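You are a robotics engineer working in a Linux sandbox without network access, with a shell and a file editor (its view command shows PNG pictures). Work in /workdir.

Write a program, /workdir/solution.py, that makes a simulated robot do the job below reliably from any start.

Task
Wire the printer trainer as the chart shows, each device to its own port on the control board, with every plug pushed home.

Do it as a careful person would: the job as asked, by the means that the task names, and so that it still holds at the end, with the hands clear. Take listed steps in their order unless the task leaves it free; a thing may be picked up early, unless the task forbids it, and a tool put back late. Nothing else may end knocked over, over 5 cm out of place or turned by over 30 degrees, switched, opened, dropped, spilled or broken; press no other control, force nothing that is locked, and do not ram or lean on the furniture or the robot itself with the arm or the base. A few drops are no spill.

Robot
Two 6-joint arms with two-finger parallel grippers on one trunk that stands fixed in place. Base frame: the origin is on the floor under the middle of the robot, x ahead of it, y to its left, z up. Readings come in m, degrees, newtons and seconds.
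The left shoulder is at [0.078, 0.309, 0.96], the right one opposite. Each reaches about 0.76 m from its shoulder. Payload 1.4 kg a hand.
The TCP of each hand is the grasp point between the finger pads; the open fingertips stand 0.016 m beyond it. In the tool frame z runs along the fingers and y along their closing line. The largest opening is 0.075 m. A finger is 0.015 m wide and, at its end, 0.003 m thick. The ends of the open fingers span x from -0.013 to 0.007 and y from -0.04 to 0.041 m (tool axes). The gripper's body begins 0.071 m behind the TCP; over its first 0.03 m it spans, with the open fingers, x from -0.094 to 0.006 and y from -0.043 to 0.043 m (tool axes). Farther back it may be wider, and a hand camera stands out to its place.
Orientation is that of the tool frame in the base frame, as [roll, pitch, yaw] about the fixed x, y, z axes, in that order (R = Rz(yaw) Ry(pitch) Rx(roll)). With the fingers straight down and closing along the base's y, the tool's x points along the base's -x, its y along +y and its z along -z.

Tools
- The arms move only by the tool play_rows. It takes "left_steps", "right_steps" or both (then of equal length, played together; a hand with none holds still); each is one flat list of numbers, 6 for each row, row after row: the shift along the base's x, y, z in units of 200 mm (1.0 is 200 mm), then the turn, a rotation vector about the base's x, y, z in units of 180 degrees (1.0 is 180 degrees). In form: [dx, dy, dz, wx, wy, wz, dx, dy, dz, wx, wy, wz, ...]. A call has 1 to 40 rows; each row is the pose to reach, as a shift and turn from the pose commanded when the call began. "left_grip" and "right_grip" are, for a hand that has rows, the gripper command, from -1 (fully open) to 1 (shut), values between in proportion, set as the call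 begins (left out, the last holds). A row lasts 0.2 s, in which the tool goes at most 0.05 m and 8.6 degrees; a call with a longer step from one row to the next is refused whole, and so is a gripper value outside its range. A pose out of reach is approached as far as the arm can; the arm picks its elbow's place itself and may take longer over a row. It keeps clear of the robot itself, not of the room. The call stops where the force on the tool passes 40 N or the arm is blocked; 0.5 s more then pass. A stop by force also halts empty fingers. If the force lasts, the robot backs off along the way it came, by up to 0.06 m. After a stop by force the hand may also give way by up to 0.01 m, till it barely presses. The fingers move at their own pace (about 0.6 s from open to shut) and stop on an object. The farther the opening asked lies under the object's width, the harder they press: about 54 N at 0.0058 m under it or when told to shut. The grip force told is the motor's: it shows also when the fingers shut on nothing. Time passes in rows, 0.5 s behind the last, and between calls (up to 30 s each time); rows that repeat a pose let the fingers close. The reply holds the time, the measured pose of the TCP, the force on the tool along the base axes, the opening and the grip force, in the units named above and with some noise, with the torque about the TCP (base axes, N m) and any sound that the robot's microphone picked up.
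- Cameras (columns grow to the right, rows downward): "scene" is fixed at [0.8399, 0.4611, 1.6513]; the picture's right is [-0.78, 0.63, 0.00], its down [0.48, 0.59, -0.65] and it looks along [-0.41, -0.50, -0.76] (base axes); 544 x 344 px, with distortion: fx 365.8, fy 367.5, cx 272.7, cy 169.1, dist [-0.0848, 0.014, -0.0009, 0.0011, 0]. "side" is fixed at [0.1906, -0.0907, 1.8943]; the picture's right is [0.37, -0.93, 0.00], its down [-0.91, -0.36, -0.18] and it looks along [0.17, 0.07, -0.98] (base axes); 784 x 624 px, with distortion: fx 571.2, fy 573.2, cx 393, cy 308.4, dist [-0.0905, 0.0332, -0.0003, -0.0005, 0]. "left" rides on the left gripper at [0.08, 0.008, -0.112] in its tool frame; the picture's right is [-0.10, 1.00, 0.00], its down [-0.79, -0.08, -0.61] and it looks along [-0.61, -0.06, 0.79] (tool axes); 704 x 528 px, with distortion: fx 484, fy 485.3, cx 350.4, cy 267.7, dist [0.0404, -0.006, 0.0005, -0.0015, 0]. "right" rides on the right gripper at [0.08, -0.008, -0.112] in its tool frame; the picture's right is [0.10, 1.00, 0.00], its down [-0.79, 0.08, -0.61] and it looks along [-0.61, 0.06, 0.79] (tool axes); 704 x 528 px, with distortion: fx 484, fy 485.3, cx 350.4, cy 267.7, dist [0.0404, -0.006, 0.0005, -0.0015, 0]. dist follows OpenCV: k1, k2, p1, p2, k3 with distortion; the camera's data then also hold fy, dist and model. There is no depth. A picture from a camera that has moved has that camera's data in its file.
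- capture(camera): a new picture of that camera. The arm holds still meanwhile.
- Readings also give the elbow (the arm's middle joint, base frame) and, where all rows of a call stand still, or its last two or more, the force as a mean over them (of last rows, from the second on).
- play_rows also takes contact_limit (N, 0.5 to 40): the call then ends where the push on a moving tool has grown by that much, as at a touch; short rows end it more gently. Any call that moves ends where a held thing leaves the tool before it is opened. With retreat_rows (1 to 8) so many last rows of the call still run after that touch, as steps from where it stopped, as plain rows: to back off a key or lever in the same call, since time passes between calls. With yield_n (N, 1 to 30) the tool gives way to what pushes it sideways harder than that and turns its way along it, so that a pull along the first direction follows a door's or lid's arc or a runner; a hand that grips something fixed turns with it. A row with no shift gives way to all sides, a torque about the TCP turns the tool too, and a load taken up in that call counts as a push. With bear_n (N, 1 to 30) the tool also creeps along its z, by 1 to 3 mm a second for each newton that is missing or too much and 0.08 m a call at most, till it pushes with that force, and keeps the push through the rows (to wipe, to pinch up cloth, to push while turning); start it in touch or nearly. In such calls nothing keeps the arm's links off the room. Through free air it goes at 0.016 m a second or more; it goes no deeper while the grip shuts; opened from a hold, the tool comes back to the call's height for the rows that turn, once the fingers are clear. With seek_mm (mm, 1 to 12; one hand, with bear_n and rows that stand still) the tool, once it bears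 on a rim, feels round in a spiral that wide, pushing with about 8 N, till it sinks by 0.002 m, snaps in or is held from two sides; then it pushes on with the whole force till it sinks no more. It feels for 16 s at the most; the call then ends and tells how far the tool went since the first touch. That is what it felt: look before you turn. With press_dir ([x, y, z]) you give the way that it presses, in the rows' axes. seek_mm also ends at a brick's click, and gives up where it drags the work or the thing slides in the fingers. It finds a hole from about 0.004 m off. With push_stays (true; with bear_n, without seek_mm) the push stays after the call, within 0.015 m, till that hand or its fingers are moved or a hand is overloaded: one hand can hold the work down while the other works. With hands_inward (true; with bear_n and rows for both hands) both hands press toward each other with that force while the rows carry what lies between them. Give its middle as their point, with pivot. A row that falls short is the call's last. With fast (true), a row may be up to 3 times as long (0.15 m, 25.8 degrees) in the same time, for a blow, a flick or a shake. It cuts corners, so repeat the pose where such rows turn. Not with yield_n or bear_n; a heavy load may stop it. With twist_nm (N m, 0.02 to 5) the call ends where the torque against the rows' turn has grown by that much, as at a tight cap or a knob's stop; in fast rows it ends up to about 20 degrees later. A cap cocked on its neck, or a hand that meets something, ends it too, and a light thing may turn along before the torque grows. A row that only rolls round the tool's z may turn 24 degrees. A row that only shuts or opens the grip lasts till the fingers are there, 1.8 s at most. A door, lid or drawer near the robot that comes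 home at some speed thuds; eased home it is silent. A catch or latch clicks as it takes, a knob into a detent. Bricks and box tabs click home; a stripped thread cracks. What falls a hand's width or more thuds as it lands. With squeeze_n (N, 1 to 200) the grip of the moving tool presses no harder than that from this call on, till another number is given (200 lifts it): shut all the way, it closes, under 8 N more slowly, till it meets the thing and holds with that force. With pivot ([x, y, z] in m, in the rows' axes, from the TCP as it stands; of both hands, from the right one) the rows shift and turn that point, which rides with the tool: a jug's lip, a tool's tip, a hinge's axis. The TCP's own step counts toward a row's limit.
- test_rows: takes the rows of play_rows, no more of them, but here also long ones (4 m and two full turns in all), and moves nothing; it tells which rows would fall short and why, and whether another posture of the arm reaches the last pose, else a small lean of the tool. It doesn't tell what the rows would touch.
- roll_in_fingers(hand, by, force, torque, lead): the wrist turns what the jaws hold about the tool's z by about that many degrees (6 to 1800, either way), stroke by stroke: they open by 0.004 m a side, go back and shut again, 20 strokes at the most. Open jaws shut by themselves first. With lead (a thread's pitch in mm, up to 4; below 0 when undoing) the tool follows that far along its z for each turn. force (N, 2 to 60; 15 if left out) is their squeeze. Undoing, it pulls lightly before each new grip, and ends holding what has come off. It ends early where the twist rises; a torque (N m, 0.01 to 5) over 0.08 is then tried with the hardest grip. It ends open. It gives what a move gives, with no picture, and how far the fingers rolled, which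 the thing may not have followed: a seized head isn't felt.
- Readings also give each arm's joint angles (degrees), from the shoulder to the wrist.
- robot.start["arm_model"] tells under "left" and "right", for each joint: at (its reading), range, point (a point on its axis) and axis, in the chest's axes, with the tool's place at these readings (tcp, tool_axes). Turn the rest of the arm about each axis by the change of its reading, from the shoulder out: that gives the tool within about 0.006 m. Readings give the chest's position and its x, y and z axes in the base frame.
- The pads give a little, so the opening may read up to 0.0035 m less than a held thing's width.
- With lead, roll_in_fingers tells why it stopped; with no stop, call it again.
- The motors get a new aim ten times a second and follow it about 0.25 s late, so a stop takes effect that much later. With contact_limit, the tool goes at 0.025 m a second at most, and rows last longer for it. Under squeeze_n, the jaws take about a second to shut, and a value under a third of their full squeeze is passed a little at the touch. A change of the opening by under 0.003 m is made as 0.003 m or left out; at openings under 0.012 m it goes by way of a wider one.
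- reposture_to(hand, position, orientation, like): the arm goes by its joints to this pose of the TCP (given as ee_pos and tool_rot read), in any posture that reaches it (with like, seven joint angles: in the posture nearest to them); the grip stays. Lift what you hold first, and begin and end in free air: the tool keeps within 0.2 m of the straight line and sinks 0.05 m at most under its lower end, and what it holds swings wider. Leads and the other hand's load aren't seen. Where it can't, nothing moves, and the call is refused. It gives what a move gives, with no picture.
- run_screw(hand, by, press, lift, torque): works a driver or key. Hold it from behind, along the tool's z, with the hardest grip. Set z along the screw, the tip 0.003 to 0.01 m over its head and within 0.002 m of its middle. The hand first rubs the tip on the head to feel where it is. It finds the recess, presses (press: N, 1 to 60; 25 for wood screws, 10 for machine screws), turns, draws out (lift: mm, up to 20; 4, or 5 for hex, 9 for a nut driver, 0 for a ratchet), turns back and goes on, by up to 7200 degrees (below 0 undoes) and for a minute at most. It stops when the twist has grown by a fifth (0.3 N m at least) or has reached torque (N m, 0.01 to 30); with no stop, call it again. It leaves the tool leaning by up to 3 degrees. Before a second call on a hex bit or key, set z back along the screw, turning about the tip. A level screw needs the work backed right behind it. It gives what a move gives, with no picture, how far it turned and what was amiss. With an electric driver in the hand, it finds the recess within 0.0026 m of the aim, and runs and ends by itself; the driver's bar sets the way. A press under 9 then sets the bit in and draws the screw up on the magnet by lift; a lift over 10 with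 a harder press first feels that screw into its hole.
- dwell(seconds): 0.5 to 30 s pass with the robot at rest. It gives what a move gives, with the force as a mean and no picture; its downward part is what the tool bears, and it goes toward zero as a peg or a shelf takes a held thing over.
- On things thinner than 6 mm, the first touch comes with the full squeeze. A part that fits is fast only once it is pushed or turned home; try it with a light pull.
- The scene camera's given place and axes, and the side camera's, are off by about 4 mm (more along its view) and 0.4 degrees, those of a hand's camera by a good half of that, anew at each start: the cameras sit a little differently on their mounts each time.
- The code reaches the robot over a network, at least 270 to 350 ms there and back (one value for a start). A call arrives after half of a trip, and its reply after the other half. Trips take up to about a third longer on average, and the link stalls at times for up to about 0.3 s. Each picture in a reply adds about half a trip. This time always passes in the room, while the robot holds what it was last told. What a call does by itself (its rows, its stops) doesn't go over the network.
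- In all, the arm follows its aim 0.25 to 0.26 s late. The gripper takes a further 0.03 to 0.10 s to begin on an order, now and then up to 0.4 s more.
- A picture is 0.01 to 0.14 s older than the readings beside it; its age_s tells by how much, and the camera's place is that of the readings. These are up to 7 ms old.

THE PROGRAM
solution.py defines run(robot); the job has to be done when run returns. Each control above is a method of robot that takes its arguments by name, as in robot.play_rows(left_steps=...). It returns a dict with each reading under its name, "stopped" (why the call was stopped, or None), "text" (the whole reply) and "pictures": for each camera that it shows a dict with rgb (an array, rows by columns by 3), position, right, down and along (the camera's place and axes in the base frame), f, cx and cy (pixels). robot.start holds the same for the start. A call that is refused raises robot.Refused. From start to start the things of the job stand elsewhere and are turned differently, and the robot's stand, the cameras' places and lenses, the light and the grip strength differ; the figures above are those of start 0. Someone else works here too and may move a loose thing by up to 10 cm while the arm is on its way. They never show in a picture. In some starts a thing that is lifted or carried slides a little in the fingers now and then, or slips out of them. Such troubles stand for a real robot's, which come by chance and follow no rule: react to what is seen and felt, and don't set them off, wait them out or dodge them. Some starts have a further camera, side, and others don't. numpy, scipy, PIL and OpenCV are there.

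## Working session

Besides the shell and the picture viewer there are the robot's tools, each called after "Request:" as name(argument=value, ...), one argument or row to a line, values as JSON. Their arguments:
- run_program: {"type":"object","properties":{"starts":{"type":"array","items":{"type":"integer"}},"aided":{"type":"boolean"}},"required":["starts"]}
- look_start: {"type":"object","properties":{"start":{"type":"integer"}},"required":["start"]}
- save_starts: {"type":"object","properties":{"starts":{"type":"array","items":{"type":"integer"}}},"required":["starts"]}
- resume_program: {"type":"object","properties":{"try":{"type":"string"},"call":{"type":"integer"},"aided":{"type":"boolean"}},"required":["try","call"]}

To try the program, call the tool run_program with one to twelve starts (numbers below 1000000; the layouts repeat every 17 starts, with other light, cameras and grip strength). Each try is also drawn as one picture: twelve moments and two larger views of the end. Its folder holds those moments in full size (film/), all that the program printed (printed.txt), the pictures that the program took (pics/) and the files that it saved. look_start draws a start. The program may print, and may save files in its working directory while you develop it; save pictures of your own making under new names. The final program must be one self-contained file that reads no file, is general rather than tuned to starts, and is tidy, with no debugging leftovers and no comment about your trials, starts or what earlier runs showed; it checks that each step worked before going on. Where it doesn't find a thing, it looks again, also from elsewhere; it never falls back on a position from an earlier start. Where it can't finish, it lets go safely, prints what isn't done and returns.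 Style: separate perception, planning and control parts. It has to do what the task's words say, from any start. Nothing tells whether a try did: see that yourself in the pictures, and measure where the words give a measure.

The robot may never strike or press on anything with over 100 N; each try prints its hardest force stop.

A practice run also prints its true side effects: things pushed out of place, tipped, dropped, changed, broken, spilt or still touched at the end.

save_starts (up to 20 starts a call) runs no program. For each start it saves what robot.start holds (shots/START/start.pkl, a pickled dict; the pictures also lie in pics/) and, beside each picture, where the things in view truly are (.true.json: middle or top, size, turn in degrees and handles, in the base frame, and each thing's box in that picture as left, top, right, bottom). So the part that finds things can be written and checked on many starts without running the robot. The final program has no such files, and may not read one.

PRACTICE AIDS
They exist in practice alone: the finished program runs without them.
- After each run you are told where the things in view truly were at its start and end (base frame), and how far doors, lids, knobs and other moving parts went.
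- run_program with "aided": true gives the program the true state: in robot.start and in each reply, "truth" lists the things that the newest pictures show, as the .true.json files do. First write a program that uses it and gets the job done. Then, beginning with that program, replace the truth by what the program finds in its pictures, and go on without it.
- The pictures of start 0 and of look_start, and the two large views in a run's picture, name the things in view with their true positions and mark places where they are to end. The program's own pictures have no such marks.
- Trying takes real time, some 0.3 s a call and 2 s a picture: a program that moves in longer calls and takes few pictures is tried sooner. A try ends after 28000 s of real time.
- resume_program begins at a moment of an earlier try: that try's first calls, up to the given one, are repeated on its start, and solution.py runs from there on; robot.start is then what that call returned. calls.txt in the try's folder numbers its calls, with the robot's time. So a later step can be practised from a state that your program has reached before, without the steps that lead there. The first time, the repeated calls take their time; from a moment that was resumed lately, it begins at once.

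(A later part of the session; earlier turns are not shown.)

```bash
cd /workdir; cat src/e_planning.py
```

```text
# ====================================================================================== PLANNING
# ---------------------------------------------------------------------------------------- free room

PARTITION = -0.56  # the hands keep left of this y
STAND = np.array([0.14, 0.845])  # the robot's own stand reaches to this x and z of the base frame
HAND_BULK = np.r_[grid(np.linspace(-94, 6, 6), np.linspace(-43, 43, 5), [-71]), grid([-94, 6], [-43, 0, 43], [-101]),
                  grid([64, 96], [-22, 0, 22], [-96, -128]), grid([-100, -44, 12], [-55, 0, 55], [-140, -210])] * MM
PALM, CAMERA = np.array([[[-94, -43, -250], [6, 43, -71]], [[0, -22, -250], [96, 22, -96]]]) * MM
FINGERTIPS, FINGER_SHANKS = np.array([16, 9, 2]) * MM, np.array([-6, -14, -26, -40, -55]) * MM
LOOKING_GAP = 13 * MM  # hides little of a picture and cannot pinch a cable


def finger_points(gap, heights, count):
    """Points on both faces of both fingers, at these values of the tool's z."""
    thick, back = (np.interp(-heights, -FINGER[:, 0], FINGER[:, k]) for k in (1, 2))
    return np.concatenate([np.c_[FINGER_EDGE + part * (back - FINGER_EDGE), side * (gap / 2 + face * thick), heights]
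                           for part, side, face in grid(np.linspace(0, 1, count), [-1, 1], [0, 1])])


class Room:
    """Where one arm can go."""

    def __init__(self, calibration, relief):
        self.calibration, self.relief = calibration, relief

    def clearance(self, tools, gap):
        """How far the hand could sink from these poses."""
        bulk = carry(tools, HAND_BULK)
        heights = [self.relief.clearance(carry(tools, finger_points(gap, FINGERTIPS, 4)), 2 * MM).min(-1),
                   self.relief.clearance(carry(tools, finger_points(gap, FINGER_SHANKS, 6)), 4 * MM).min(-1) - 2 * MM,
                   self.relief.clearance(bulk, 12 * MM).min(-1) - 10 * MM]
        return np.where(bulk[..., 1].min(-1) > PARTITION, np.min(heights, 0), -1)

    def arm_clear(self, q):
        """Whether the arm's links are clear of the room, and its hand of the robot's stand and shoulder."""
        kinematics = self.calibration.kinematics
        skeleton = kinematics.skeleton(q)
        hand = carry(kinematics.forward(q), np.r_[HAND_BULK, finger_points(45 * MM, FINGERTIPS[:1], 2)])
        joints = carry(inv(self.calibration.place()), skeleton[..., 1:, :])
        return (((joints[..., 1] > PARTITION + 0.04) & (self.relief.clearance(joints, 0.05) > 0.05)).all(-1)
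                & (norm(np.maximum(hand[..., ::2] - STAND, 0), axis=-1).min(-1) > 0.045)
                & (norm(hand - skeleton[..., :1, :], axis=-1).min(-1) > 0.06))

    def strain(self, tools):
        """Cost of tool poses: it grows toward the joints' limits, and is infinite out of reach."""
        q = self.calibration.posture(tools)
        reached, q = ~np.isnan(q[..., 0]), np.nan_to_num(q)
        low, high = self.calibration.kinematics.limits
        spare = np.minimum(np.minimum(q - low, high - q).min(-1), (q[..., 2] - 20 * DEG) / 2)
        return np.where(reached & self.arm_clear(q), 1.5 * ramp(spare, 16 * DEG, 3 * DEG) ** 2, np.inf)

    def hidden(self, tools, points):
        """Whether something stands between the hand's camera and each point."""
        ways = unit((tools @ self.calibration.mount())[:, :3, 3] - points)
        line = points[:, None] + ways[:, None] * np.arange(24, 80, 5)[:, None] * MM
        return self.relief.clearance(line, 4 * MM).min(1) < 0


# ---------------------------------------------------------------------------------------- paths

def bent(kinematics, q, places):
    """Postures near q with the pinch at these places; the tool tilts only where a joint has no more travel."""
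    low, high = kinematics.limits + [[2 * DEG], [-2 * DEG]]
    low[2] = 20 * DEG
    goal, weights = pose(places, kinematics.forward(q)[:, :3, :3]), np.repeat([1, 0.04], 3)
    for _ in range(12):
        miss = offset(goal, kinematics.forward(q) @ pose(PINCH)) * weights
        slope, free = kinematics.jacobian(q, PINCH) * weights[:, None], np.ones(q.shape, bool)
        for _ in range(2):
            moving = np.swapaxes(slope, 1, 2) * free[..., None]
            step = np.linalg.solve(moving @ np.swapaxes(moving, 1, 2) + 1e-5 * np.eye(6), moving @ miss[..., None])[..., 0]
            free &= ~((q <= low) & (step < 0) | (q >= high) & (step > 0))
        q = np.clip(q + step / np.maximum(abs(step).max(1, keepdims=True) / 0.25, 1), low, high)
    return q


def plan_path(room, start, goal, height, gap):
    """Postures that lead straight up to a height, across, and straight down to the goal."""
    kinematics, trainer = room.calibration.kinematics, room.calibration.place()
    ends = (kinematics.forward(np.array([start, goal])) @ pose(PINCH))[:, :3, 3]
    middle = carry(inv(trainer), ends).mean(0)
    options = []
    for extra, detour in ((0, 0), (0, 0.08), (0.04, 0.04), (0.04, 0.16), (0.1, 0.1), (0.1, 0.24)):
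        tops = np.maximum(ends, [-9, -9, TABLE_HEIGHT + height + extra])
        places, progress = [], []
        for end, top, part in zip(ends, tops, (0, 1)):
            count = int(np.ceil((top - end)[2] / 0.022))
            places.append(np.linspace(end, top, count + 1)[1:])
            progress.append(np.full(count, part))
        count = 1 + int(max(norm(tops[1] - tops[0]) / 0.036, abs(goal - start).max() / 0.11))
        parts = np.arange(1, count + 1) / count
        aside = trainer[:3, :3] @ unit(([-0.3, 0, 0] - middle) * [1, 1, 0]) * detour
        across = tops[0] + np.outer(parts, tops[1] - tops[0]) + np.outer(np.sin(parts * np.pi), aside)
        places = np.r_[places[0], across, places[1][-2::-1]]
        progress = np.r_[progress[0], parts, progress[1][1:]]
        path = bent(kinematics, start + np.outer(progress, goal - start), places)
        crossing = path[(progress > 0) & (progress < 1)]
        free = (room.clearance(room.calibration.tool(crossing), gap) * room.arm_clear(crossing)).min() if count > 1 else 1
        options.append((free, path))
        if free > 0.03:
            break
    free, path = max(options, key=lambda option: option[0])
    if free <= 0:
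        raise Setback('there is no clear way for the hand')
    return np.r_[path[abs(path - goal).max(1) > 0.3 * DEG], [goal]]


# ---------------------------------------------------------------------------------------- views

VIEWPOINTS = grid(np.arange(-0.2, 0.21, 0.05), np.arange(-0.45, 0.46, 0.05), [0.14, 0.19],
                  np.arange(-120, 121, 30) * DEG, np.array([-35, -12, 8, 28]) * DEG)


def plan_view(room, blank, spots, earlier, posture, facing=UP):
    """The posture whose picture tells most of the spots that the earlier ones have not; also its worth.

    blank is a view of this arm's camera, with the fingers masked; the spots are best seen from where they are facing.
    """
    tools = pose(VIEWPOINTS[:, :3], hand_turn(*VIEWPOINTS[:, 3:].T))
    tools = tools[norm(VIEWPOINTS[:, :2] - np.median(spots[:, :2], 0), axis=1) < 0.4]
    tools = tools[room.strain(tools) < 1]
    tools = tools[room.clearance(tools, LOOKING_GAP) > 0.045]
    if not len(tools):
        return None, 0.0
    cameras = tools @ room.calibration.mount()
    middle = cv2.erode(packed(blank.clear), np.ones((41, 41), np.uint8))
    toward = cameras[:, None, :3, 3] - spots
    ways = unit(toward)
    worth = sample(middle, blank.pixels(carry(inv(cameras), spots))) * (0.25 / norm(toward, axis=-1)) ** 1.3
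    worth *= ramp(ways @ facing, 0.2, 0.8)
    for reach in (15 * MM, 35 * MM):
        worth *= np.where(room.relief.clearance(spots + reach * ways) > 0, 1, 0.3)
    for sight in earlier:
        angle = np.arccos(np.clip((ways * unit(sight.eye - spots)).sum(-1), -1, 1))
        worth *= np.where(sight.shows(spots), 0.8 * ramp(angle, 3 * DEG, 45 * DEG), 1)
    landmarks = np.array([socket.mouth for pair in make_connections() for socket in pair] + list(corners(*PLATE)[1::2]))
    shown = sample(middle, blank.pixels(carry(inv(cameras), landmarks))).sum(1)
    postures = room.calibration.posture(tools)
    worth = worth.mean(1) * (0.6 + 0.4 * ramp(shown, 0, 4)) * np.exp(-0.08 * abs(postures - posture).max(1))
    return postures[worth.argmax()], worth.max()


def draw_spots(places, weights, count=100):
    """Places drawn evenly by their weights."""
    total = np.cumsum(weights)
    return places[np.searchsorted(total, (np.arange(count) + 0.5) / count * total[-1])]


# ---------------------------------------------------------------------------------------- seats

SEATING_ANGLES, SEATING_RANGE = np.array([18, 24, 30]) * DEG, np.array([8, 36]) * DEG


def pinched(colour, angle, sideways):
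    """A hold as it is aimed for."""
    return Hold(colour, PINCH + 4.5 * MM * about(1, angle)[:, 2], angle, sideways)


class Entry:
    """How a held plug goes into its seat corner first, which finds the hole from millimetres away."""

    def __init__(self, hold, seat):
        upright = shifted(seat @ inv(hold.frame()), NOSE_LENGTH * UP)
        ahead = unit(upright[:3, 0] * [1, 1, 0]) * (-1 if hold.angle > 5 * DEG else 1)
        aside = np.cross(UP, ahead)
        ways = np.array([ahead, aside * np.sign(aside @ [-1, -0.1, 0])])
        halves = abs(ways @ seat[:3, :3]) @ nose_box(hold.colour)[1]
        corner = pose(seat[:3, 3] + halves @ ways)
        tilts = np.outer(np.linspace(1, 0, 7), np.arcsin(0.9 * MM / halves) @ np.cross(UP, ways))
        self.tools = corner @ pose(turn=rotation(tilts)) @ inv(corner) @ upright  # as it is stood up on the corner
        self.corner = (inv(upright) @ corner)[:3, 3]  # in the tool frame
        self.way = ways.sum(0)  # from the hole's middle to that corner
        self.landing = shifted(self.tools[0], -np.minimum(halves + 0.3 * MM, 4.5 * MM) @ ways)


def plan_seat(room, hold, sockets, start, shunned=()):
    """The best way to push a held plug into one of the sockets: (cost, socket, the plug's pose there)."""
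    options = list(itertools.product(sockets, (np.pi / 2, -np.pi / 2)))
    seats = np.array([seated(*option) for option in options])
    tools = seats @ inv(hold.frame())
    landings = np.array([Entry(hold, seat).landing for seat in seats])
    costs = room.strain(tools) + room.strain(shifted(landings, 0.025 * UP)) + 12 * norm(seats[:, :3, 3] - start, axis=1)
    costs += np.where(np.minimum(*room.clearance(np.array([tools, landings]), hold.width())) > 0, 0, np.inf)
    costs += 0.8 * room.hidden(landings, seats[:, :3, 3])
    costs += [0.7 * sum(np.allclose(seat, other) for other in shunned) for seat in seats]
    return costs.min(), options[costs.argmin()][0], seats[costs.argmin()]


def plan_sweep(room, hold, seat, count):
    """Two tool poses between which the held plug's nose brushes over a mouth; the way differs with the count."""
    upright = shifted(seat @ inv(hold.frame()), (NOSE_LENGTH + 1.5 * MM) * UP)
    ways = level(np.roll([0, 90, 180, 270, 45, 225, 135, 315], -count) * DEG)
    ends = shifted(np.broadcast_to(upright, (2, 8, 4, 4)), np.array([-ways, ways]) * 17 * MM)
    usable = (np.isfinite(room.strain(ends)) & (room.clearance(ends, hold.width()) > 0)).all(0)
    return ends[:, usable.argmax()] if usable.any() else None


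def plan_tipping(room, hold, sockets, start):
    """To which angle a held plug had best be tipped: (cost of seating it then, socket, angle)."""
    plans = [plan_seat(room, hold.turned(angle), sockets, start) for angle in SEATING_ANGLES]
    costs = np.array([plan[0] for plan in plans]) + [0.3, 0, 0.5]
    best = costs.argmin()
    return costs[best] + np.minimum(costs - min(costs[best], 99), 1.5).mean(), plans[best][1], SEATING_ANGLES[best]


# ---------------------------------------------------------------------------------------- pivots

TETHER = 0.235  # how far a plug may be taken from the socket that holds its lead's other end


def plug_outline(colour):
    """Points along the long edges of a plug's nose and the front of its body."""
    return np.concatenate([grid(*box.T[:2], heights * MM) for box, heights in
                           ((nose_box(colour), np.arange(0, 9)), (body_box(colour), np.arange(-10, 1)))])


@dataclass
class Wall:
    """A spot on an upright edge of the plate or the board; fields may hold many."""
    foot: np.ndarray
    normal: np.ndarray
    height: np.ndarray
    heading: np.ndarray  # of the hand that pushes a plug against it

    def __getitem__(self, index):
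        return Wall(self.foot[index], self.normal[index], self.height[index], self.heading[index])

    def gaps(self, tools, hold, angle):
        """How far the held plug, swivelled to an angle, is from this wall and from the floor."""
        frames = tools @ hold.frame(np.multiply.outer(angle - hold.angle, [0, 0, 0, 1]))
        points = carry(frames, plug_outline(hold.colour)) - self.foot[..., None, :]
        lowest = points[..., 2].min(-1)
        below_top = points[..., 2] < (lowest + self.height)[..., None]
        return np.where(below_top, (points * self.normal[..., None, :]).sum(-1), np.inf).min(-1), lowest

    def cornered(self, hold, angle, lean):
        """Tool poses with the held plug, swivelled to an angle, touching both this wall and the floor."""
        tools, way = pose(self.foot, hand_turn(self.heading, lean)), level(self.heading)
        apart, above = self.gaps(tools, hold, angle)
        return shifted(tools, -way * (apart / (way * self.normal).sum(-1))[..., None] - above[..., None] * UP)


def tipping_lean(start, angle):
    """The hand's lean when a plug has been tipped from one angle to another: first the plug stands up, then the hand."""
    return np.maximum(-np.clip(start - 42 * DEG, 0, 35 * DEG), np.minimum(26 * DEG - angle, 10 * DEG))


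def make_walls():
    rows = []
    for box in (PLATE, BOARD):
        (near, right, floor), (far, left, top) = box
        xs, ys = np.arange(near + 15 * MM, far - 14 * MM, 15 * MM), np.arange(right + 15 * MM, left - 14 * MM, 15 * MM)
        rows += [grid(x, y, [floor], [way], [top - floor], np.array([-15, 0, 15]) * DEG)
                 for x, y, way in ((xs, [left], np.pi / 2), (xs, [right], -np.pi / 2), ([far], ys, 0))]
    rows = np.vstack(rows)
    return Wall(rows[:, :3], level(rows[:, 3]), rows[:, 4], rows[:, 3] + rows[:, 5])


WALLS = make_walls()


def plan_pivot(room, hold, angle, start, socket, anchor, crowding, bias):
    """The best spot for tipping a held plug to an angle on its way to a socket: (cost, wall)."""
    ways = level(WALLS.heading)
    first, last = (WALLS.cornered(hold, stage, tipping_lean(hold.angle, stage)) for stage in (hold.angle, angle))
    first, last = shifted(first, ways * 6 * MM + 2 * MM * UP), shifted(last, ways * -3 * MM + 1 * MM * UP)
    costs = room.strain(first) + room.strain(last) + bias(first) + 20 * (1 - (ways * WALLS.normal).sum(1))
    costs += 8 * norm(WALLS.foot - start, axis=1) + 2 * norm(WALLS.foot - socket.mouth, axis=1) + 0.5 * (WALLS.foot[:, 2] > 0)
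    if anchor is not None:
        span = norm((WALLS.foot + ways * 25 * MM - anchor.mouth)[:, :2], axis=1)
        costs += np.where(span < TETHER + 0.02, 2 * ramp(span, TETHER - 0.04, TETHER + 0.02), np.inf)
    usable = np.flatnonzero(np.isfinite(costs))
    walls = WALLS[usable]
    run_up = walls.foot[:, None] + (grid(np.arange(8, 40, 6), [-8, 0, 8], [3]) * MM) @ np.swapaxes(about(2, walls.heading), 1, 2)
    tail = carry(first[usable] @ hold.frame(), corners(*body_box(hold.colour)))
    free = np.min([room.clearance(first[usable], hold.width()), room.clearance(last[usable], hold.width()),
                   room.relief.clearance(run_up[:, 3:9]).min(1), room.relief.clearance(tail, 2 * MM).min(1) + 10 * MM], 0)
    costs[usable] += np.where(free > 1 * MM, ramp(free, 3 * MM, 1 * MM) + 3 * crowding(run_up).mean(1), np.inf)
    return costs.min(), WALLS[costs.argmin()]


# ---------------------------------------------------------------------------------------- grasps

RELAYING_COST = 6.0  # of having to lay a plug down elsewhere and take it anew


@dataclass
class Grasp:
    tool: np.ndarray
    hold: Hold
    opening: float
    cost: float
    by_cable: bool

    def above(self, height):
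        """The tool's pose before it, drawn back as steeply as the fingers' plane allows."""
        return shifted(self.tool, height * unit(UP - self.tool[2, 1] * self.tool[:3, 1]))


class Outlook:
    """What it will cost one arm to get a plug into one of the sockets, by how it has taken hold of it."""
    ANGLES = np.array([15, 23, 31]) * DEG

    def __init__(self, room, plug, sockets, anchor):
        start = plug.middle()
        self.relaying = RELAYING_COST + 12 * min(norm(socket.mouth - start) for socket in sockets)
        self.direct, self.pivoted = {}, {}
        for sideways in (False, True):
            seats = [plan_seat(room, pinched(plug.colour, angle, sideways), sockets, start) for angle in self.ANGLES]
            self.direct[sideways] = np.array([seat[0] for seat in seats]) + [0.8, 0.5, 0.8]
            hold = pinched(plug.colour, 75 * DEG, sideways)
            cost, socket, angle = plan_tipping(room, hold, sockets, start)
            more, _ = plan_pivot(room, hold, angle, start, socket, anchor, lambda points: 0 * points[..., 0], lambda tools: 0)
            self.pivoted[sideways] = cost + 0.3 + 0.7 * more

    def cost(self, angle, sideways):
        nearest = abs(angle[:, None] - self.ANGLES).argmin(1)
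        direct = np.where(sideways, self.direct[True][nearest], self.direct[False][nearest])
        pivoted = np.where(sideways, self.pivoted[True], self.pivoted[False]) + 1.5 * ramp(angle, 75 * DEG, 100 * DEG)
        costs = np.select([angle < 12 * DEG, angle < 33 * DEG, angle < 100 * DEG], [np.inf, direct, pivoted], np.inf)
        return np.minimum(costs, self.relaying + ramp(abs(abs(angle) - 75 * DEG), 15 * DEG, 75 * DEG))


def hand_turns(frame):
    """Ways of holding the hand over a long thing with this pose; also their leans and rolls."""
    flat = frame[:3, 2] if abs(frame[2, 2]) < 0.85 else frame[:3, 0]
    lattice = grid(bearing(flat) + np.arange(0, 360, 12) * DEG, np.arange(-35, 36, 10) * DEG, np.arange(-30, 31, 15) * DEG)
    return hand_turn(*lattice.T), lattice[:, 1], lattice[:, 2]


def brushing(tools, gap, course):
    """How surely the hand, coming down to these poses, would push a plug away by its cable (0 to 1)."""
    points = (course[:, None] - np.arange(0, 0.05, 0.008)[:, None] * UP).reshape(-1, 3)
    local = carry(inv(tools), points)
    x, y, z = np.moveaxis(local, -1, 0)
    thick, back = (np.interp(-z, -FINGER[:, 0], FINGER[:, k]) for k in (1, 2))
    across = abs(y) - gap / 2
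    depths = [np.min([FINGER[0, 0] - z, FINGER_EDGE - x, x - back, across, thick - across], 0) + 2 * MM]
    depths += [np.minimum(local - low, high - local).min(-1) + 8 * MM for low, high in (PALM, CAMERA)]
    touch = ramp(np.max(depths, 0), -3 * MM, 3 * MM) * (1 + ramp(np.max(depths[1:], 0), 10 * MM, 50 * MM))
    return (touch.reshape(len(tools), len(course), -1).max(2) * np.exp(-np.arange(len(course)) * Trail.STEP / 0.3)).max(1)


def plan_grasp(room, plug, course, outlook, crowding, bias, cable=None):
    """The best grasp of a plug by its body, or by the stretch of its cable with the given pose; else None.

    bias(tools) adds costs of the caller's own.
    """
    frame = plug.frame if cable is None else cable
    turns, leans, rolls = hand_turns(frame)
    axes = np.swapaxes(turns, 1, 2) @ frame[:3, :3]
    skew, faces = np.arcsin(np.minimum(abs(axes[:, 1, 2]), 1)), abs(axes[:, 1, :2])
    angle, sideways = np.arctan2(axes[:, 0, 2], axes[:, 2, 2]), faces[:, 0] > faces[:, 1]
    # A plug that is twisted till the fingers meet it across its diagonal jams there.
    diagonal = np.arctan2(PLUG_THICKNESS, plug_width(plug.colour))
    twist = np.arctan2(faces.min(1), faces.max(1)) / np.where(sideways, np.pi / 2 - diagonal, diagonal) * (cable is None)
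    if cable is None:
        middle, width, depth = plug.middle(), plug_width(plug.colour), 7.5 * MM
        tools = pose(middle, turns) @ pose(-PINCH - 4.5 * MM * about(1, angle)[..., 2])
        costs = outlook.cost(angle, sideways) + 0.5 * sideways
    else:
        width, depth = 2 * CABLE_RADIUS, 9 * MM
        tools = pose(cable[:3, 3], turns) @ pose([2 * MM, 0, -6 * MM])
        costs = outlook.relaying + 1.5 + 30 * norm(cable[:3, 3] - plug.middle()) + ramp(abs(abs(angle) - 80 * DEG), 0, 60 * DEG)
    costs = costs + (skew / (20 * DEG)) ** 2 + (twist / 0.5) ** 2 + abs(rolls) + 0.3 * abs(leans - 15 * DEG)
    usable = np.flatnonzero((skew < 27 * DEG) & (twist < 0.75))
    costs[usable] += room.strain(tools[usable])
    usable = usable[np.isfinite(costs[usable])]
    grasps = []
    spans = abs(axes[usable, 1]) @ [PLUG_THICKNESS, width, BODY_LENGTH / 2] if cable is None else width
    for opening in width + np.array([24, 16, 9]) * MM if len(usable) else ():
        extra = 2 * ramp((opening - spans) / 2, 10 * MM, 1 * MM) ** 2
        lift = np.maximum(1 * MM - np.minimum(*(room.clearance(tools[usable], gap) for gap in (opening, width + 3 * MM))), 0)
        lifted = shifted(tools[usable], lift[:, None] * UP)
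        swept = np.concatenate([finger_points(gap, FINGERTIPS, 3) for gap in np.linspace(opening, width + 6 * MM, 3)])
        total = (costs[usable] + extra + np.where(lift < depth, 1.5 * ramp(lift, depth - 4 * MM, depth), np.inf)
                 + room.strain(shifted(lifted, [0, 0, 0.035])) + 4 * crowding(carry(lifted, swept)).mean(1) + bias(lifted)
                 + 2.5 * brushing(lifted, opening, course))
        best, index = total.argmin(), usable[total.argmin()]
        hold = Hold(plug.colour, carry(inv(lifted[best]), [plug.middle()])[0] * [1, 0, 1], angle[index], bool(sideways[index]))
        grasps.append(Grasp(lifted[best], hold, opening, total[best], cable is not None))
    return min((grasp for grasp in grasps if np.isfinite(grasp.cost)), key=lambda grasp: grasp.cost, default=None)


def cable_stretches(course):
    """Poses of stretches of a cable near its plug, with z toward the plug."""
    if len(course) < 18:
        return []
    ways = unit(course[:-2] - course[2:])
    return pose(course[1:-1], plug_turn(bearing(ways), np.arcsin(-ways[:, 2])))[[1, 3, 5, 8, 11, 15]]


# ---------------------------------------------------------------------------------------- places to set a plug down

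def plan_touch(room, hold, tool, anchor, crowding, bias):
    """The tool's pose, turned as it is, with the held plug's nose on a bare flat spot nearby; also the spot's height."""
    tip = carry(tool, [hold.tip()])[0]
    spots = grid(np.arange(-0.2, 0.15, 0.008), np.arange(-0.32, 0.32, 0.008), [0])
    spots[:, 2] = -room.relief.clearance(spots)
    rings = spots[:, None] + np.concatenate([level(np.arange(8) * np.pi / 4) * radius for radius in (6 * MM, 14 * MM)])
    bare = (abs(room.relief.clearance(rings)).max(1) < 1 * MM) & (~within(spots, PLATE) | (spots[:, 0] < 0))
    if anchor is not None:
        bare &= norm((spots - anchor.mouth)[:, :2], axis=1) < TETHER + 0.03
    spots, rings = spots[bare], rings[bare]
    tools = shifted(pose(spots - tip) @ tool, 1 * MM * UP)
    fingers = carry(tools, finger_points(hold.width(), FINGERTIPS, 4))[..., 2].min(1) - spots[:, 2]
    costs = room.strain(tools) + 12 * norm(spots - tip, axis=1) + 5 * crowding(rings + 2 * MM * UP).mean(1) + bias(tools)
    costs += np.where(room.clearance(tools, hold.width()) > fingers - 1 * MM, 0, np.inf)
    if not np.isfinite(costs).any():
        raise Setback('there is no bare spot to gauge the plug on')
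    return tools[costs.argmin()], spots[costs.argmin(), 2]


def plan_rest(room, hold, start, takers, sockets, anchor, crowding, bias):
    """The tool's pose for laying a held plug where one of the takers (rooms) can grasp it well; else None."""
    spots = grid(np.arange(-0.172, 0.17, 0.02), np.arange(-0.38, 0.39, 0.02), [0])
    floors = -room.relief.clearance(spots)
    flat = (-room.relief.clearance(spots, 16 * MM) < floors + 1 * MM) & (floors < BOARD[1, 2] + 1 * MM)
    spots = spots + (floors + PLUG_THICKNESS / 2 + 1 * MM)[:, None] * UP
    costs = (6 * norm(spots - start, axis=1) + 6 * np.min([norm(spots - socket.mouth, axis=1) for socket in sockets], 0)
             + 4 * crowding(spots[:, None] + grid(*[np.arange(-24, 25, 8)] * 2, [-4]) * MM).mean(1)
             + 2.5 * ramp(spots[:, 0], -0.12, -0.18) + 1.5 * ~within(spots, PLATE, 15 * MM) * within(spots, PLATE))
    if anchor is not None:
        flat &= norm((spots - anchor.mouth)[:, :2], axis=1) < TETHER + 0.03
    index, directions = grid(np.flatnonzero(flat), np.arange(0, 360, 20) * DEG).T
    spots, costs, ways = spots[index.astype(int)], costs[index.astype(int)], level(directions)
    if anchor is None:
        loop = spots[:, None] + grid([-0.1, -0.17], [-0.045, 0.045], [0]) @ np.swapaxes(about(2, directions), 1, 2)
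        costs += (3 * ~within(loop, TABLE) + 0.8 * within(loop, PLATE) + 3 * (room.relief.clearance(loop, 0.02) < -0.07)).sum(1)
    else:
        costs += 1 - (ways * unit(spots - anchor.mouth)).sum(1)
    lean = np.clip(np.sign(hold.angle) * np.pi / 2 - hold.angle, -35 * DEG, 25 * DEG)
    tools = pose(spots, hand_turn(directions + np.pi * (hold.angle > 0), lean)) @ pose(-hold.middle)
    costs += room.strain(tools) + bias(tools)
    usable = np.argsort(costs)[:min(np.isfinite(costs).sum(), 3500)]
    if not len(usable):
        return None
    tools, spots, directions = tools[usable], spots[usable], directions[usable]
    solid = Plug(hold.colour, hold.frame()).solid()
    lift = 1 * MM - np.minimum(room.clearance(tools, 28 * MM), room.relief.clearance(carry(tools, solid)).min(1))
    costs = costs[usable] + 150 * np.maximum(lift, 0)
    grasps = pose(spots + 2 * MM * UP, hand_turn(directions + np.pi + np.array([[-20], [0], [20]]) * DEG, 5 * DEG)) @ pose(-PINCH)
    if takers:
        costs += np.min([2 * np.minimum(taker.strain(grasps) + 9 * (taker.clearance(grasps, 32 * MM) < -2 * MM), 1.5).sum(0)
                         for taker in takers], 0)
    return shifted(tools[costs.argmin()], max(lift[costs.argmin()], 0) * UP)
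```

```bash
cd /workdir; cat src/g_task.py
```

```text
# ========================================================================================== TASK

FREE_HEIGHT, CARRYING_HEIGHT = 0.16, 0.125
MOST_ROUNDS = 70


def bell(points, middle, width):
    """A normal density over the table."""
    return np.exp(-0.5 * (norm((points - middle)[:, :2], axis=1) / width) ** 2) / width ** 2


def wiggle(pushes, across):
    """Forces that push down while they circle."""
    return np.outer(pushes, -UP) + across * level(np.arange(len(pushes)) * np.pi / 3)


class Job:
    """Wires the trainer, one plug a round, with one arm at a time."""

    def __init__(self, robot):
        self.robot, self.scene = robot, Scene()
        self.arms = [Arm(robot, hand) for hand in ('right', 'left')]
        self.arm = None  # the one at work
        self.hold = None  # what it holds
        self.sights = []  # the pictures of this round
        self.before = []  # the loose plugs as they lay when a lead was begun
        self.spent = []  # tool poses from which nothing came since the last plug went home
        self.phantoms = []  # places where a plug seemed to be and was not
        self.sweeps = 0

    # ------------------------------------------------------------------------------------ getting about

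    def relief(self, without=None):
        return self.scene.relief([plug for plug in self.scene.loose if plug is not without])

    def room(self):
        return Room(self.arm.calibration, self.relief())

    def use(self, arm):
        if arm is not self.arm:
            self.park()
            self.arm = arm

    def park(self):
        """Draws the working arm back to its own side."""
        if self.arm is not None:
            side, room = 1 if self.arm.hand == 'left' else -1, self.room()
            postures = grid(side * np.arange(50, -21, -5), [-5], [85], [84], [90], [-20 * side]) * DEG
            free = (room.clearance(self.arm.calibration.tool(postures), FULL_OPENING) > 0) & room.arm_clear(postures)
            self.arm.travel(room.relief, postures[free.argmax()], FREE_HEIGHT, hold=0)
            self.arm = None

    def look(self):
        return self.arm.look(self.scene, self.hold)

    def view(self, spots, earlier, arms=None, facing=UP):
        """Takes the picture that tells most of these spots."""
        relief, plans = self.relief(), []
        for arm in arms or self.arms:
            posture, worth = plan_view(Room(arm.calibration, relief), arm.blank, spots, earlier, arm.q, facing)
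            plans.append((worth * (1 if arm is self.arm else 0.6), arm, posture))
        worth, arm, posture = max(plans, key=lambda plan: plan[0])
        if worth == 0:
            raise Setback('no camera can be brought to bear')
        self.use(arm)
        arm.travel(relief, posture, FREE_HEIGHT)
        if abs(arm.gap - LOOKING_GAP) > 3 * MM:
            arm.jaws(LOOKING_GAP)
        if any('pop' in other.heard for other in self.arms):
            raise Setback('a plug has come out')
        return self.look()

    def bring(self, tool):
        """Carries the held plug to a tool pose, and comes down on it from above."""
        arm = self.arm
        change = offset(tool, arm.tool())
        if norm(change[:2]) < 35 * MM and norm(change[3:]) < 30 * DEG:
            arm.rise(max(change[2], 0) + 8 * MM, hold=0)
            arm.line(shifted(tool, (max(-change[2], 0) + 8 * MM) * UP), hold=0)
        else:
            arm.travel(self.relief(), shifted(tool, 16 * MM * UP), CARRYING_HEIGHT, hold=0)
        arm.line(tool, 5 * MM)
        arm.relax()

    def crowding(self, points):
        return crowding(self.sights, points)

    # ------------------------------------------------------------------------------------ finding things

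    def locate_trainer(self):
        views = [View(picture) for picture in self.robot.start['pictures'].values()]
        for arm, inward in itertools.product(self.arms, (0.3, 0.7, 1.1)):
            if find_trainer(views) is None:
                home, side = arm.q, 1 if arm.hand == 'left' else -1
                arm.follow([np.array([-side * inward, 0, 1.3, 1.3, np.pi / 2, 0])])
                views.append(arm.capture())
                arm.follow([home])
        trainer = find_trainer(views)
        if trainer is None:
            raise Setback('the trainer was not found')
        for arm in self.arms:
            arm.calibration = Calibration(arm.kinematics, trainer, arm.mount)

    def calibrate(self, arm):
        """Looks at the trainer from several sides, so that the arm learns where it truly is."""
        spots, sights = np.array([socket.mouth + 8 * MM * UP for socket in self.scene.sockets]), []
        while arm.calibration.pictures < 4:
            if len(sights) == 10:
                raise Setback(f'the {arm.hand} camera does not make out the trainer')
            sights.append(self.view(spots, sights, [arm]))
        return [sight for sight in sights if sight.view.registered][1:]

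    def locate_chart(self):
        spots, sights = grid([0.19, 0.26], np.linspace(-0.2, 0.2, 9), [0.05]), []
        scene, known = self.scene, self.scene.chart
        for _ in range(4):
            sights.append(self.view(spots, sights, facing=-level(0.0)))
            scene.chart = find_chart(sights)
            if scene.chart is not None:
                return
            scene.chart = known

    def check_sockets(self, sights):
        """Notes which sockets hold a plug, looking again at those that the pictures leave in doubt."""
        for _ in range(6):
            empty = Scene()
            fresh = [Evidence(sight.view, sight.white, empty) for sight in sights]
            unseen = [socket for socket in self.scene.sockets if len(showing_best(fresh, socket.mouth + 10 * MM * UP)) < 2]
            if not unseen:
                break
            sights = sights + [self.view(np.array([socket.mouth + 30 * MM * UP for socket in unseen]), sights)]
        for socket in self.scene.sockets:
            socket.quality = quality = seated_quality(socket, fresh)
            if quality is not None:
                socket.filled = quality > (0.2 if socket.filled else 0.5)

    def note_plugs(self, colour, places, relief):
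        """Finds the loose plugs of a colour in this round's pictures, and forgets those that are gone."""
        open_sockets = sum(not socket.filled and socket.colour == colour for socket in self.scene.sockets)
        plugs = find_plugs(colour, self.sights, places, relief, open_sockets)
        for plug in plugs:
            plug.quality *= 0.5 ** sum(norm(plug.middle() - place) < 12 * MM for place in self.phantoms)

        def settled(old):
            return (any(norm(old.middle() - plug.middle()) < 12 * MM for plug in plugs)
                    or len(showing_best(self.sights, old.middle())) > 1 and norm(places - old.middle(), axis=1).min() < 8 * MM)

        self.scene.loose = [old for old in self.scene.loose if old.colour != colour or not settled(old)] + plugs
        return plugs

    def first_survey(self):
        relief = self.scene.relief()
        places = resting_places(relief, np.array([-0.22, -0.42]), np.array([0.24, 0.42]), 22 * MM)
        for side in (1, -1):
            spots = grid(np.linspace(-0.17, 0.17, 12), side * np.linspace(0.22, 0.31, 4), [8 * MM])
            for _ in range(3):
                self.sights.append(self.view(spots, self.sights))
        for colour in COLOURS:
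            self.note_plugs(colour, places, relief)

    def search(self, colour, sockets, anchor):
        """Looks round for plugs that may go into the sockets; with an anchor, for the other end of its lead."""
        relief, self.sights = self.scene.relief(), []
        places = resting_places(relief, *TABLE, 45 * MM)
        known = sorted((plug for plug in self.scene.loose if plug.colour == colour),
                       key=lambda plug: min(norm(plug.middle() - socket.mouth) for socket in ([anchor] if anchor else sockets)))
        known = [plug for plug in known if norm(plug.middle() - known[0].middle()) < 0.2]
        prior = 0.15 * bell(places, 0 * UP, 0.3) + sum(bell(places, plug.middle(), 0.03) / len(known) for plug in known)
        if anchor is not None:
            prior += 1.5 * bell(places, anchor.mouth, 0.11)
            near = norm(places - anchor.mouth, axis=1) < CABLE_LENGTH + 0.04
            places, prior = places[near], prior[near]
        votes, focus = np.zeros(len(places)), None
        for count in range(1, 13):
            spots = focus.solid() + 6 * MM * UP if focus else draw_spots(places, prior * np.exp(np.clip(4 * votes, -3, 4)))
            self.sights.append(self.view(spots, self.sights))
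            votes += blob_votes(self.sights[-1], colour, places)
            if count > 1:
                plugs = self.note_plugs(colour, places, relief)
                plugs = plugs if anchor is None else self.mates(anchor, plugs, relief, count)
                sure = [plug for plug in plugs if plug.quality > (1.3 if count < 8 else 0.8)
                        and len(showing_best(self.sights, plug.middle())) > 1]
                if sure:
                    return sure
                focus = plugs[0] if plugs and focus is None else None
        raise Setback(f'no loose {colour} plug was found')

    def mates(self, anchor, plugs, relief, views):
        """The plug that is the other end of the lead in the anchor socket, if it can be told yet."""
        loose = sum(not socket.filled and socket.colour == anchor.colour for socket in self.scene.sockets)
        if loose == 1 or not plugs:
            return plugs
        odds = mate_odds(anchor, plugs, self.before, self.sights, relief)
        best, second = np.sort(np.r_[odds, -1])[:-3:-1]
        counted = sum(plug.colour == anchor.colour for plug in self.scene.loose) == loose
        return [plugs[odds.argmax()]] if best - second > 7 - 0.5 * views - 2 * counted and best > 0 else []

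    # ------------------------------------------------------------------------------------ handling a plug

    def bias(self, tools):
        """Cost of trying again what has not worked."""
        return sum(1.5 * np.exp(-(norm(tools[:, :3, 3] - other[:3, 3], axis=1) / 0.025) ** 2
                                - (norm(tools[:, :3, :3] - other[:3, :3], axis=(1, 2)) / 0.6) ** 2) for other in self.spent)

    def choose_grasp(self, plugs, sockets, anchor):
        """The cheapest of the grasps that either arm could make: (arm, plug, grasp)."""
        relief = self.scene.relief()
        for colour in COLOURS:
            places = np.concatenate([resting_places(relief, plug.middle() - 0.06, plug.middle() + 0.06, 30 * MM) for plug in plugs])
            if colour != plugs[0].colour:
                self.note_plugs(colour, places, relief)
        options = []
        for plug, arm in itertools.product(plugs, self.arms):
            course = Trail(plug.frame, plug.colour, self.sights, relief, 0.16).course()
            grasp = self.best_grasp(arm, plug, course, sockets, anchor, self.bias)
            if grasp is not None:
                options.append((grasp.cost + 0.3 * (arm is not self.arm), arm, plug, grasp))
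        if not options:
            raise Setback('no hand can get at the plug')
        return min(options, key=lambda option: option[0])[1:]

    def best_grasp(self, arm, plug, course, sockets, anchor, bias):
        """A grasp by the plug's body or, failing that, by its cable's course."""
        room, rest = Room(arm.calibration, self.relief(plug)), [sight.without([plug]) for sight in self.sights]
        outlook, best = Outlook(room, plug, sockets, anchor), None
        for cable in (None, *cable_stretches(course)):
            grasp = plan_grasp(room, plug, course, outlook, lambda points: crowding(rest, points), bias, cable)
            if grasp is not None and (best is None or grasp.cost < best.cost):
                best = grasp
            if best is not None and best.cost < outlook.relaying + 3:
                break
        return best

    def refind(self, plug, sight):
        """The plug in a picture from close by, where the hand may have pushed it by its cable."""
        sight = sight.without([other for other in self.scene.loose if other is not plug])
        seen, relief = realign_plug(plug, sight), self.relief(plug)
        if seen.quality > 0.45:
            return seen
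        places = resting_places(relief, plug.middle() - 0.08, plug.middle() + 0.08, 30 * MM)
        found = [other for other in find_plugs(plug.colour, [sight], places, relief, 1) if other.quality > seen.quality + 0.2]
        if not found and seen.quality < 0.2:
            self.phantoms.append(plug.middle())
            raise Setback('the plug is not where it was seen')
        return found[0] if found else seen

    def approach(self, plug, grasp, sockets, anchor):
        """Brings the open fingers just over a plug, following it if it shifts; gives the plug and its grasp."""
        arm, room, height = self.arm, Room(self.arm.calibration, self.relief(plug)), 32 * MM
        arm.travel(room.relief, grasp.above(height), FREE_HEIGHT, opening=grasp.opening)
        for _ in range(0 if grasp.by_cable else 7):
            arm.relax()
            seen, now = self.refind(plug, self.look()), arm.tool()
            self.scene.loose[self.scene.loose.index(plug)] = seen
            plug, shift, turned = seen, seen.middle() - plug.middle(), not np.allclose(seen.frame[:3, :3], plug.frame[:3, :3])
            grasp.tool = shifted(grasp.tool, shift)
            if turned or abs(shift @ now[:3, 1]) > 6 * MM or room.clearance(grasp.tool, grasp.opening) < -3 * MM:
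                grasp = self.best_grasp(arm, plug, plug_tail(plug.frame)[None], sockets, anchor,
                                        lambda tools: 2 * norm(tools[:, :3, :3] - now[:3, :3], axis=(1, 2)))
                if grasp is None or norm(offset(grasp.tool, now)[3:]) > 50 * DEG:
                    raise Setback('the plug has turned away')
                height = 22 * MM
                arm.line(shifted(now, max(grasp.tool[2, 3] + height - now[2, 3], 0) * UP), hold=0, opening=grasp.opening)
            elif height < 10 * MM and norm(shift) < 6 * MM:
                return plug, grasp
            else:
                height = 6 * MM
            arm.line(grasp.above(height), 6 * MM)
        if not grasp.by_cable:
            raise Setback('the plug keeps shifting')
        arm.line(grasp.above(6 * MM), 6 * MM)
        return plug, grasp

    def take(self, plug, grasp):
        """Closes the fingers on a plug or its cable and lifts it; tells whether the hold may do for seating it."""
        arm = self.arm
        arm.lower(PINCH, carry(grasp.above(-1.5 * MM), [PINCH])[0], 1.3 * MM, 3, 3)
        arm.relax()
        arm.jaws(0, 20, 6)
        least, most = (1.5 * MM, 6 * MM) if grasp.by_cable else (10 * MM, np.hypot(plug_width(plug.colour), PLUG_THICKNESS))
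        if not least < arm.gap < most:
            arm.jaws(grasp.opening)
            raise Setback('the fingers did not close on the plug')
        self.hold = replace(grasp.hold, gauged=True)
        self.scene.loose.remove(plug)
        arm.rise(0.035, opening=0, squeeze_n=200)
        if grasp.by_cable or self.hold.angle < 0:
            return False
        self.inspect(self.look())
        return True

    def inspect(self, sight, gap=None):
        """Sees how the plug sits in the fingers."""
        arm, hold = self.arm, self.hold
        if arm.gap < PLUG_THICKNESS - 4 * MM:
            raise Setback('the plug has slipped out')
        misfits = abs(arm.gap + PAD_GIVE - np.array([plug_width(hold.colour), PLUG_THICKNESS]))
        hold, quality = follow_hold(replace(hold, sideways=misfits.argmin() == 1), sight, gap)
        self.quality = quality
        if quality < 0.2 or hold.angle < SEATING_RANGE[1] and misfits.min() > 1.2 * MM:
            raise Setback('the plug does not sit well in the fingers')
        self.hold = hold

    def gauge(self, floor):
        """Sets the nose down on the floor below it, which tells how far the plug stands out of the fingers."""
        arm, nose = self.arm, corners(*nose_box(self.hold.colour))
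        if not (arm.sink(carry(arm.tool(), [self.hold.tip()])[0, 2] - floor + 14 * MM) or arm.sink(16 * MM)):
            raise Setback('the plug met no ground')
        sight = self.look()
        arm.unload()
        if carry(sight.view.tool, finger_points(arm.gap, FINGERTIPS, 4))[:, 2].min() < floor + 1.5 * MM:
            raise Setback('the plug is too deep in the fingers')
        self.inspect(sight, lambda frames: carry(frames, nose)[..., 2].min(1) - floor + 1 * MM)

    def pivot(self, sockets, anchor):
        """Tips the plug in the fingers by pushing its nose against an edge of the trainer."""
        arm, room = self.arm, self.room()
        start = arm.tool()[:3, 3]
        cost, socket, angle = plan_tipping(room, self.hold, sockets, start)
        more, wall = plan_pivot(room, self.hold, angle, start, socket, anchor, self.crowding, self.bias)
        if not np.isfinite(cost + more) or self.hold.angle > 105 * DEG:
            raise Setback('this hand cannot get the plug to its socket')
        self.spent.append(wall.cornered(self.hold, self.hold.angle, tipping_lean(self.hold.angle, self.hold.angle)))
        self.bring(shifted(self.spent[-1], wall.normal * 9 * MM + 7 * MM * UP))
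        self.inspect(self.look())
        felt = self.feel_corner(wall)
        if felt is not None:
            arm.jaws(0, 1, 4)
            try:
                self.swivel(felt, angle)
            finally:
                arm.jaws(0)
        arm.line(shifted(arm.tool(), wall.normal * 18 * MM + 6 * MM * UP), hold=1)
        if felt is not None:
            self.gauge(wall.foot[2])

    def feel_corner(self, wall):
        """Sets the nose down and slides it up to a wall; gives the wall as it was felt, or None if it was missed."""
        arm, hold = self.arm, self.hold
        goal = wall.cornered(hold, hold.angle, tipping_lean(hold.angle, hold.angle))
        apart, above, force = np.array([[9, 9, 9, 5, 0, 0, 0], [3, 0, -3, -3, -3, -5, -8], [0, 0, 0, 1, 2.5, 3.5, 3.5]])
        arm.shove(shifted(goal, (np.outer(apart, wall.normal) + np.outer(above, UP)) * MM), hold.tip(), np.outer(force, -wall.normal))
        apart, above = wall.gaps(arm.tool(), hold, hold.angle)
        if abs(apart) > 10 * MM or abs(above - 1 * MM) > 7 * MM:
            return None
        return replace(wall, foot=wall.foot + apart * wall.normal + above * UP)

    def swivel(self, wall, goal):
        """Pushes the lightly held plug's nose against the wall, stroke by stroke, till the plug is at an angle.

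        Each stroke slides the nose up the wall, which helps it round, and then sets it down again.  The wrist is
        a soft spring: what a stroke falls short tells how much force was missing.
        """
        arm, hold, angle = self.arm, self.hold, self.hold.angle
        angles, lifts = np.arange(angle + 15 * DEG, goal - 30 * DEG, -DEG), np.array([0, 1, 2, 2.5, 2.5, -2, -5]) * MM
        for stage, force in ((goal + 22 * DEG, 4.0), (goal, 2.2)):
            for _ in range(7):
                if angle < stage + 3 * DEG:
                    break
                steps = np.linspace(angle, max(angle - 12 * DEG, stage), 4)[[0, 1, 2, 3, 3, 3, 3]]
                tools = wall.cornered(hold, steps, tipping_lean(hold.angle, steps))
                arm.shove(shifted(tools, np.outer(lifts, UP)), self.hold.tip(), -force * wall.normal)
                angle = angles[abs(wall.gaps(arm.tool(), hold, angles)[0]).argmin()]
                self.hold = hold.turned(angle)
                force = np.clip(force + WRIST_RATE * 24 * MM * (angle - steps[-1]), 1, 6)

    def insert(self, sockets, anchor):
        """Tries to push the plug home; gives the socket that it went into, or None if it has to be tipped anew."""
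        arm, room, missed = self.arm, self.room(), []
        for _ in range(8):
            if not self.hold.gauged and self.hold.angle < SEATING_RANGE[1] + 8 * DEG:
                tool, floor = plan_touch(room, self.hold, arm.tool(), anchor, self.crowding, self.bias)
                self.spent.append(tool)
                self.bring(shifted(tool, 10 * MM * UP))
                self.gauge(floor)
            if self.hold.angle > SEATING_RANGE[1] + 4 * DEG * bool(missed):
                return None
            if self.hold.angle < SEATING_RANGE[0]:
                raise Setback('the plug is tipped too far to be seen well')
            cost, socket, seat = plan_seat(room, self.hold, sockets, arm.tool()[:3, 3], missed[1:])
            if not np.isfinite(cost):
                raise Setback('this hand cannot get the plug to its socket')
            if len(missed) > 1:
                self.sweep(seat)
            self.bring(shifted(Entry(self.hold, seat).landing, 5 * MM * UP))
            self.inspect(self.look())
            if not self.hold.gauged:
                continue
            entered = False
            arm.hears('snap')
            with suppress(Setback):  # a stop on force is as good an end of a push as any
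                entered = self.enter(socket, Entry(self.hold, seat))
                if entered:
                    self.push_home(socket)
            arm.unload()
            if arm.hears('snap'):
                return socket
            missed.append(seat)
            self.hold.gauged = entered and len(missed) % 2 == 1
        raise Setback('the plug does not go in')

    def sweep(self, seat):
        """Brushes the nose over a mouth, to clear it of any cable."""
        self.sweeps += 1
        ends = plan_sweep(self.room(), self.hold, seat, self.sweeps)
        if ends is not None:
            self.bring(ends[0])
            self.arm.shove(nudged(ends[0], np.outer(np.arange(1, 8) / 7, offset(ends[1], ends[0]))), PINCH, 0 * UP)

    def enter(self, socket, entry):
        """Sets the nose's corner into the mouth, draws it into the hole's corner and stands the plug up there."""
        arm = self.arm
        arm.lower(entry.corner, carry(entry.landing, [entry.corner])[0], 0.8 * MM, 3, beyond=0.3 * DEG)
        arm.press(arm.q, entry.corner, np.outer([0, 0, 0, 1, 2, 3, 3.2], entry.way) - 3.5 * UP)
        off = (carry(arm.tool(), [entry.corner]) - carry(entry.tools[0], [entry.corner]))[0]
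        if abs(off).max() > 7 * MM:
            return False
        tools = shifted(entry.tools[1:], off - np.outer(np.linspace(1, 3.5, 6), MM * UP))
        arm.shove(tools, entry.corner, np.outer(np.linspace(2.6, 1, 6), entry.way) - 5 * UP)
        return abs(self.tip_from(socket)[:2]).max() < 4.5 * MM

    def tip_from(self, socket):
        return carry(self.arm.tool(), [self.hold.tip()])[0] - socket.mouth

    def push_home(self, socket):
        """Presses the plug down with a wiggle until it snaps; once more, after letting it settle in looser fingers."""
        arm, tip = self.arm, self.hold.tip()
        for settle in (False, True):
            if settle:
                arm.play(arm.q, hold=2)
                arm.jaws(0, 1, 4)
                try:
                    arm.press(arm.q, tip, wiggle([2] * 7, 2))
                finally:
                    arm.jaws(0)
            touching, sunk = arm.q, self.tip_from(socket)[2]
            for pushes in ([5, 7, 8, 9, 10, 11, 12], [14, 16, 18, 20, 22, 24, 26, 28, 28], [12, 3]):
                arm.press(touching, tip, wiggle(pushes, 2 * (pushes[-1] > 3)))
                off = self.tip_from(socket)
                if 'snap' in arm.heard or abs(off[:2]).max() > 4 * MM + 0.2 * MM * pushes[-1] or off[2] < sunk - 14 * MM:
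                    return
            if off[2] > sunk - 0.8 * MM and sunk > -1 * MM:
                return

    def let_go(self):
        width, self.hold = self.arm.gap, None
        self.arm.jaws(max(width + 8 * MM, 18 * MM))
        self.arm.rise(0.04, 10 * MM, hold=0)

    def lay_down(self, sockets, anchor):
        """Lays the held plug where it can be taken well next time."""
        arm, room, hold = self.arm, self.room(), self.hold
        start, rooms = arm.tool()[:3, 3], [Room(other.calibration, room.relief) for other in self.arms]
        aimed = pinched(hold.colour, 75 * DEG, hold.sideways)
        takers = [taker for taker in rooms if np.isfinite(plan_tipping(taker, aimed, sockets, start)[0])]
        tool = plan_rest(room, hold, start, takers, sockets, anchor, self.crowding, self.bias)
        if tool is not None and arm.gap > 1.5 * MM:
            self.spent.append(tool)
            with suppress(Setback):
                arm.travel(room.relief, shifted(tool, 8 * MM * UP), CARRYING_HEIGHT)
                arm.sink(11 * MM)
            arm.unload()
        self.scene.loose.append(Plug(hold.colour, arm.tool() @ hold.frame()))
        self.let_go()

    # ------------------------------------------------------------------------------------ the rounds

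    def next_task(self):
        """The sockets that the next plug may go into, and the socket that holds its lead's other end, if any."""
        for pair in self.scene.connections:
            if pair[0].filled != pair[1].filled:
                empty, anchor = sorted(pair, key=lambda socket: socket.filled)
                return [empty], anchor
        ports = [port for port, _ in self.scene.connections if not port.filled]
        return [port for port in ports if port.colour == ports[0].colour], None

    def round(self, sockets, anchor):
        """Finds a plug, takes it, and pushes it home or else lays it down somewhere better."""
        if anchor is None and sockets[0].colour != 'black':
            self.locate_chart()
        arm, plug, grasp = self.choose_grasp(self.search(sockets[0].colour, sockets, anchor), sockets, anchor)
        if anchor is None:
            self.before = [other for other in self.scene.loose if other.colour == plug.colour and other is not plug]
        self.use(arm)
        self.spent.append(grasp.tool)
        plug, grasp = self.approach(plug, grasp, sockets, anchor)
        try:
            for _ in range(4 * self.take(plug, grasp)):
                socket = self.insert(sockets, anchor)
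                if socket is not None:
                    socket.filled, self.spent, self.phantoms = True, [], []
                    self.let_go()
                    return
                self.pivot(sockets, anchor)
        finally:
            if self.hold is not None:
                self.lay_down(sockets, anchor)

    def prepare(self):
        self.sights = []
        for arm in self.arms:
            self.sights += self.calibrate(arm)
        self.locate_chart()
        self.check_sockets(self.sights)
        self.first_survey()

    def work(self):
        self.locate_trainer()
        prepared = checked = False
        for _ in range(MOST_ROUNDS):
            try:
                checked &= not any([arm.hears('pop') for arm in self.arms])
                if not prepared:
                    self.prepare()
                    prepared = checked = True
                if not checked or not self.next_task()[0]:
                    self.check_sockets([])
                    checked = True
                sockets, anchor = self.next_task()
                if not sockets:
                    return
                self.round(sockets, anchor)
            except Setback as setback:
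                print(f'Trying again, as {setback}.')

    def finish(self):
        if self.hold is not None:
            self.let_go()
        self.park()


def run(robot):
    job = Job(robot)
    for step in (job.work, job.finish):
        try:
            step()
        except (Setback, robot.Refused) as setback:
            print(f'Stopped, as {setback}.')
    missing = [socket.name for socket in job.scene.sockets if not socket.filled]
    print('Not done: no plug in ' + ', '.join(missing) + '.' if missing else 'All plugs are home.')
```

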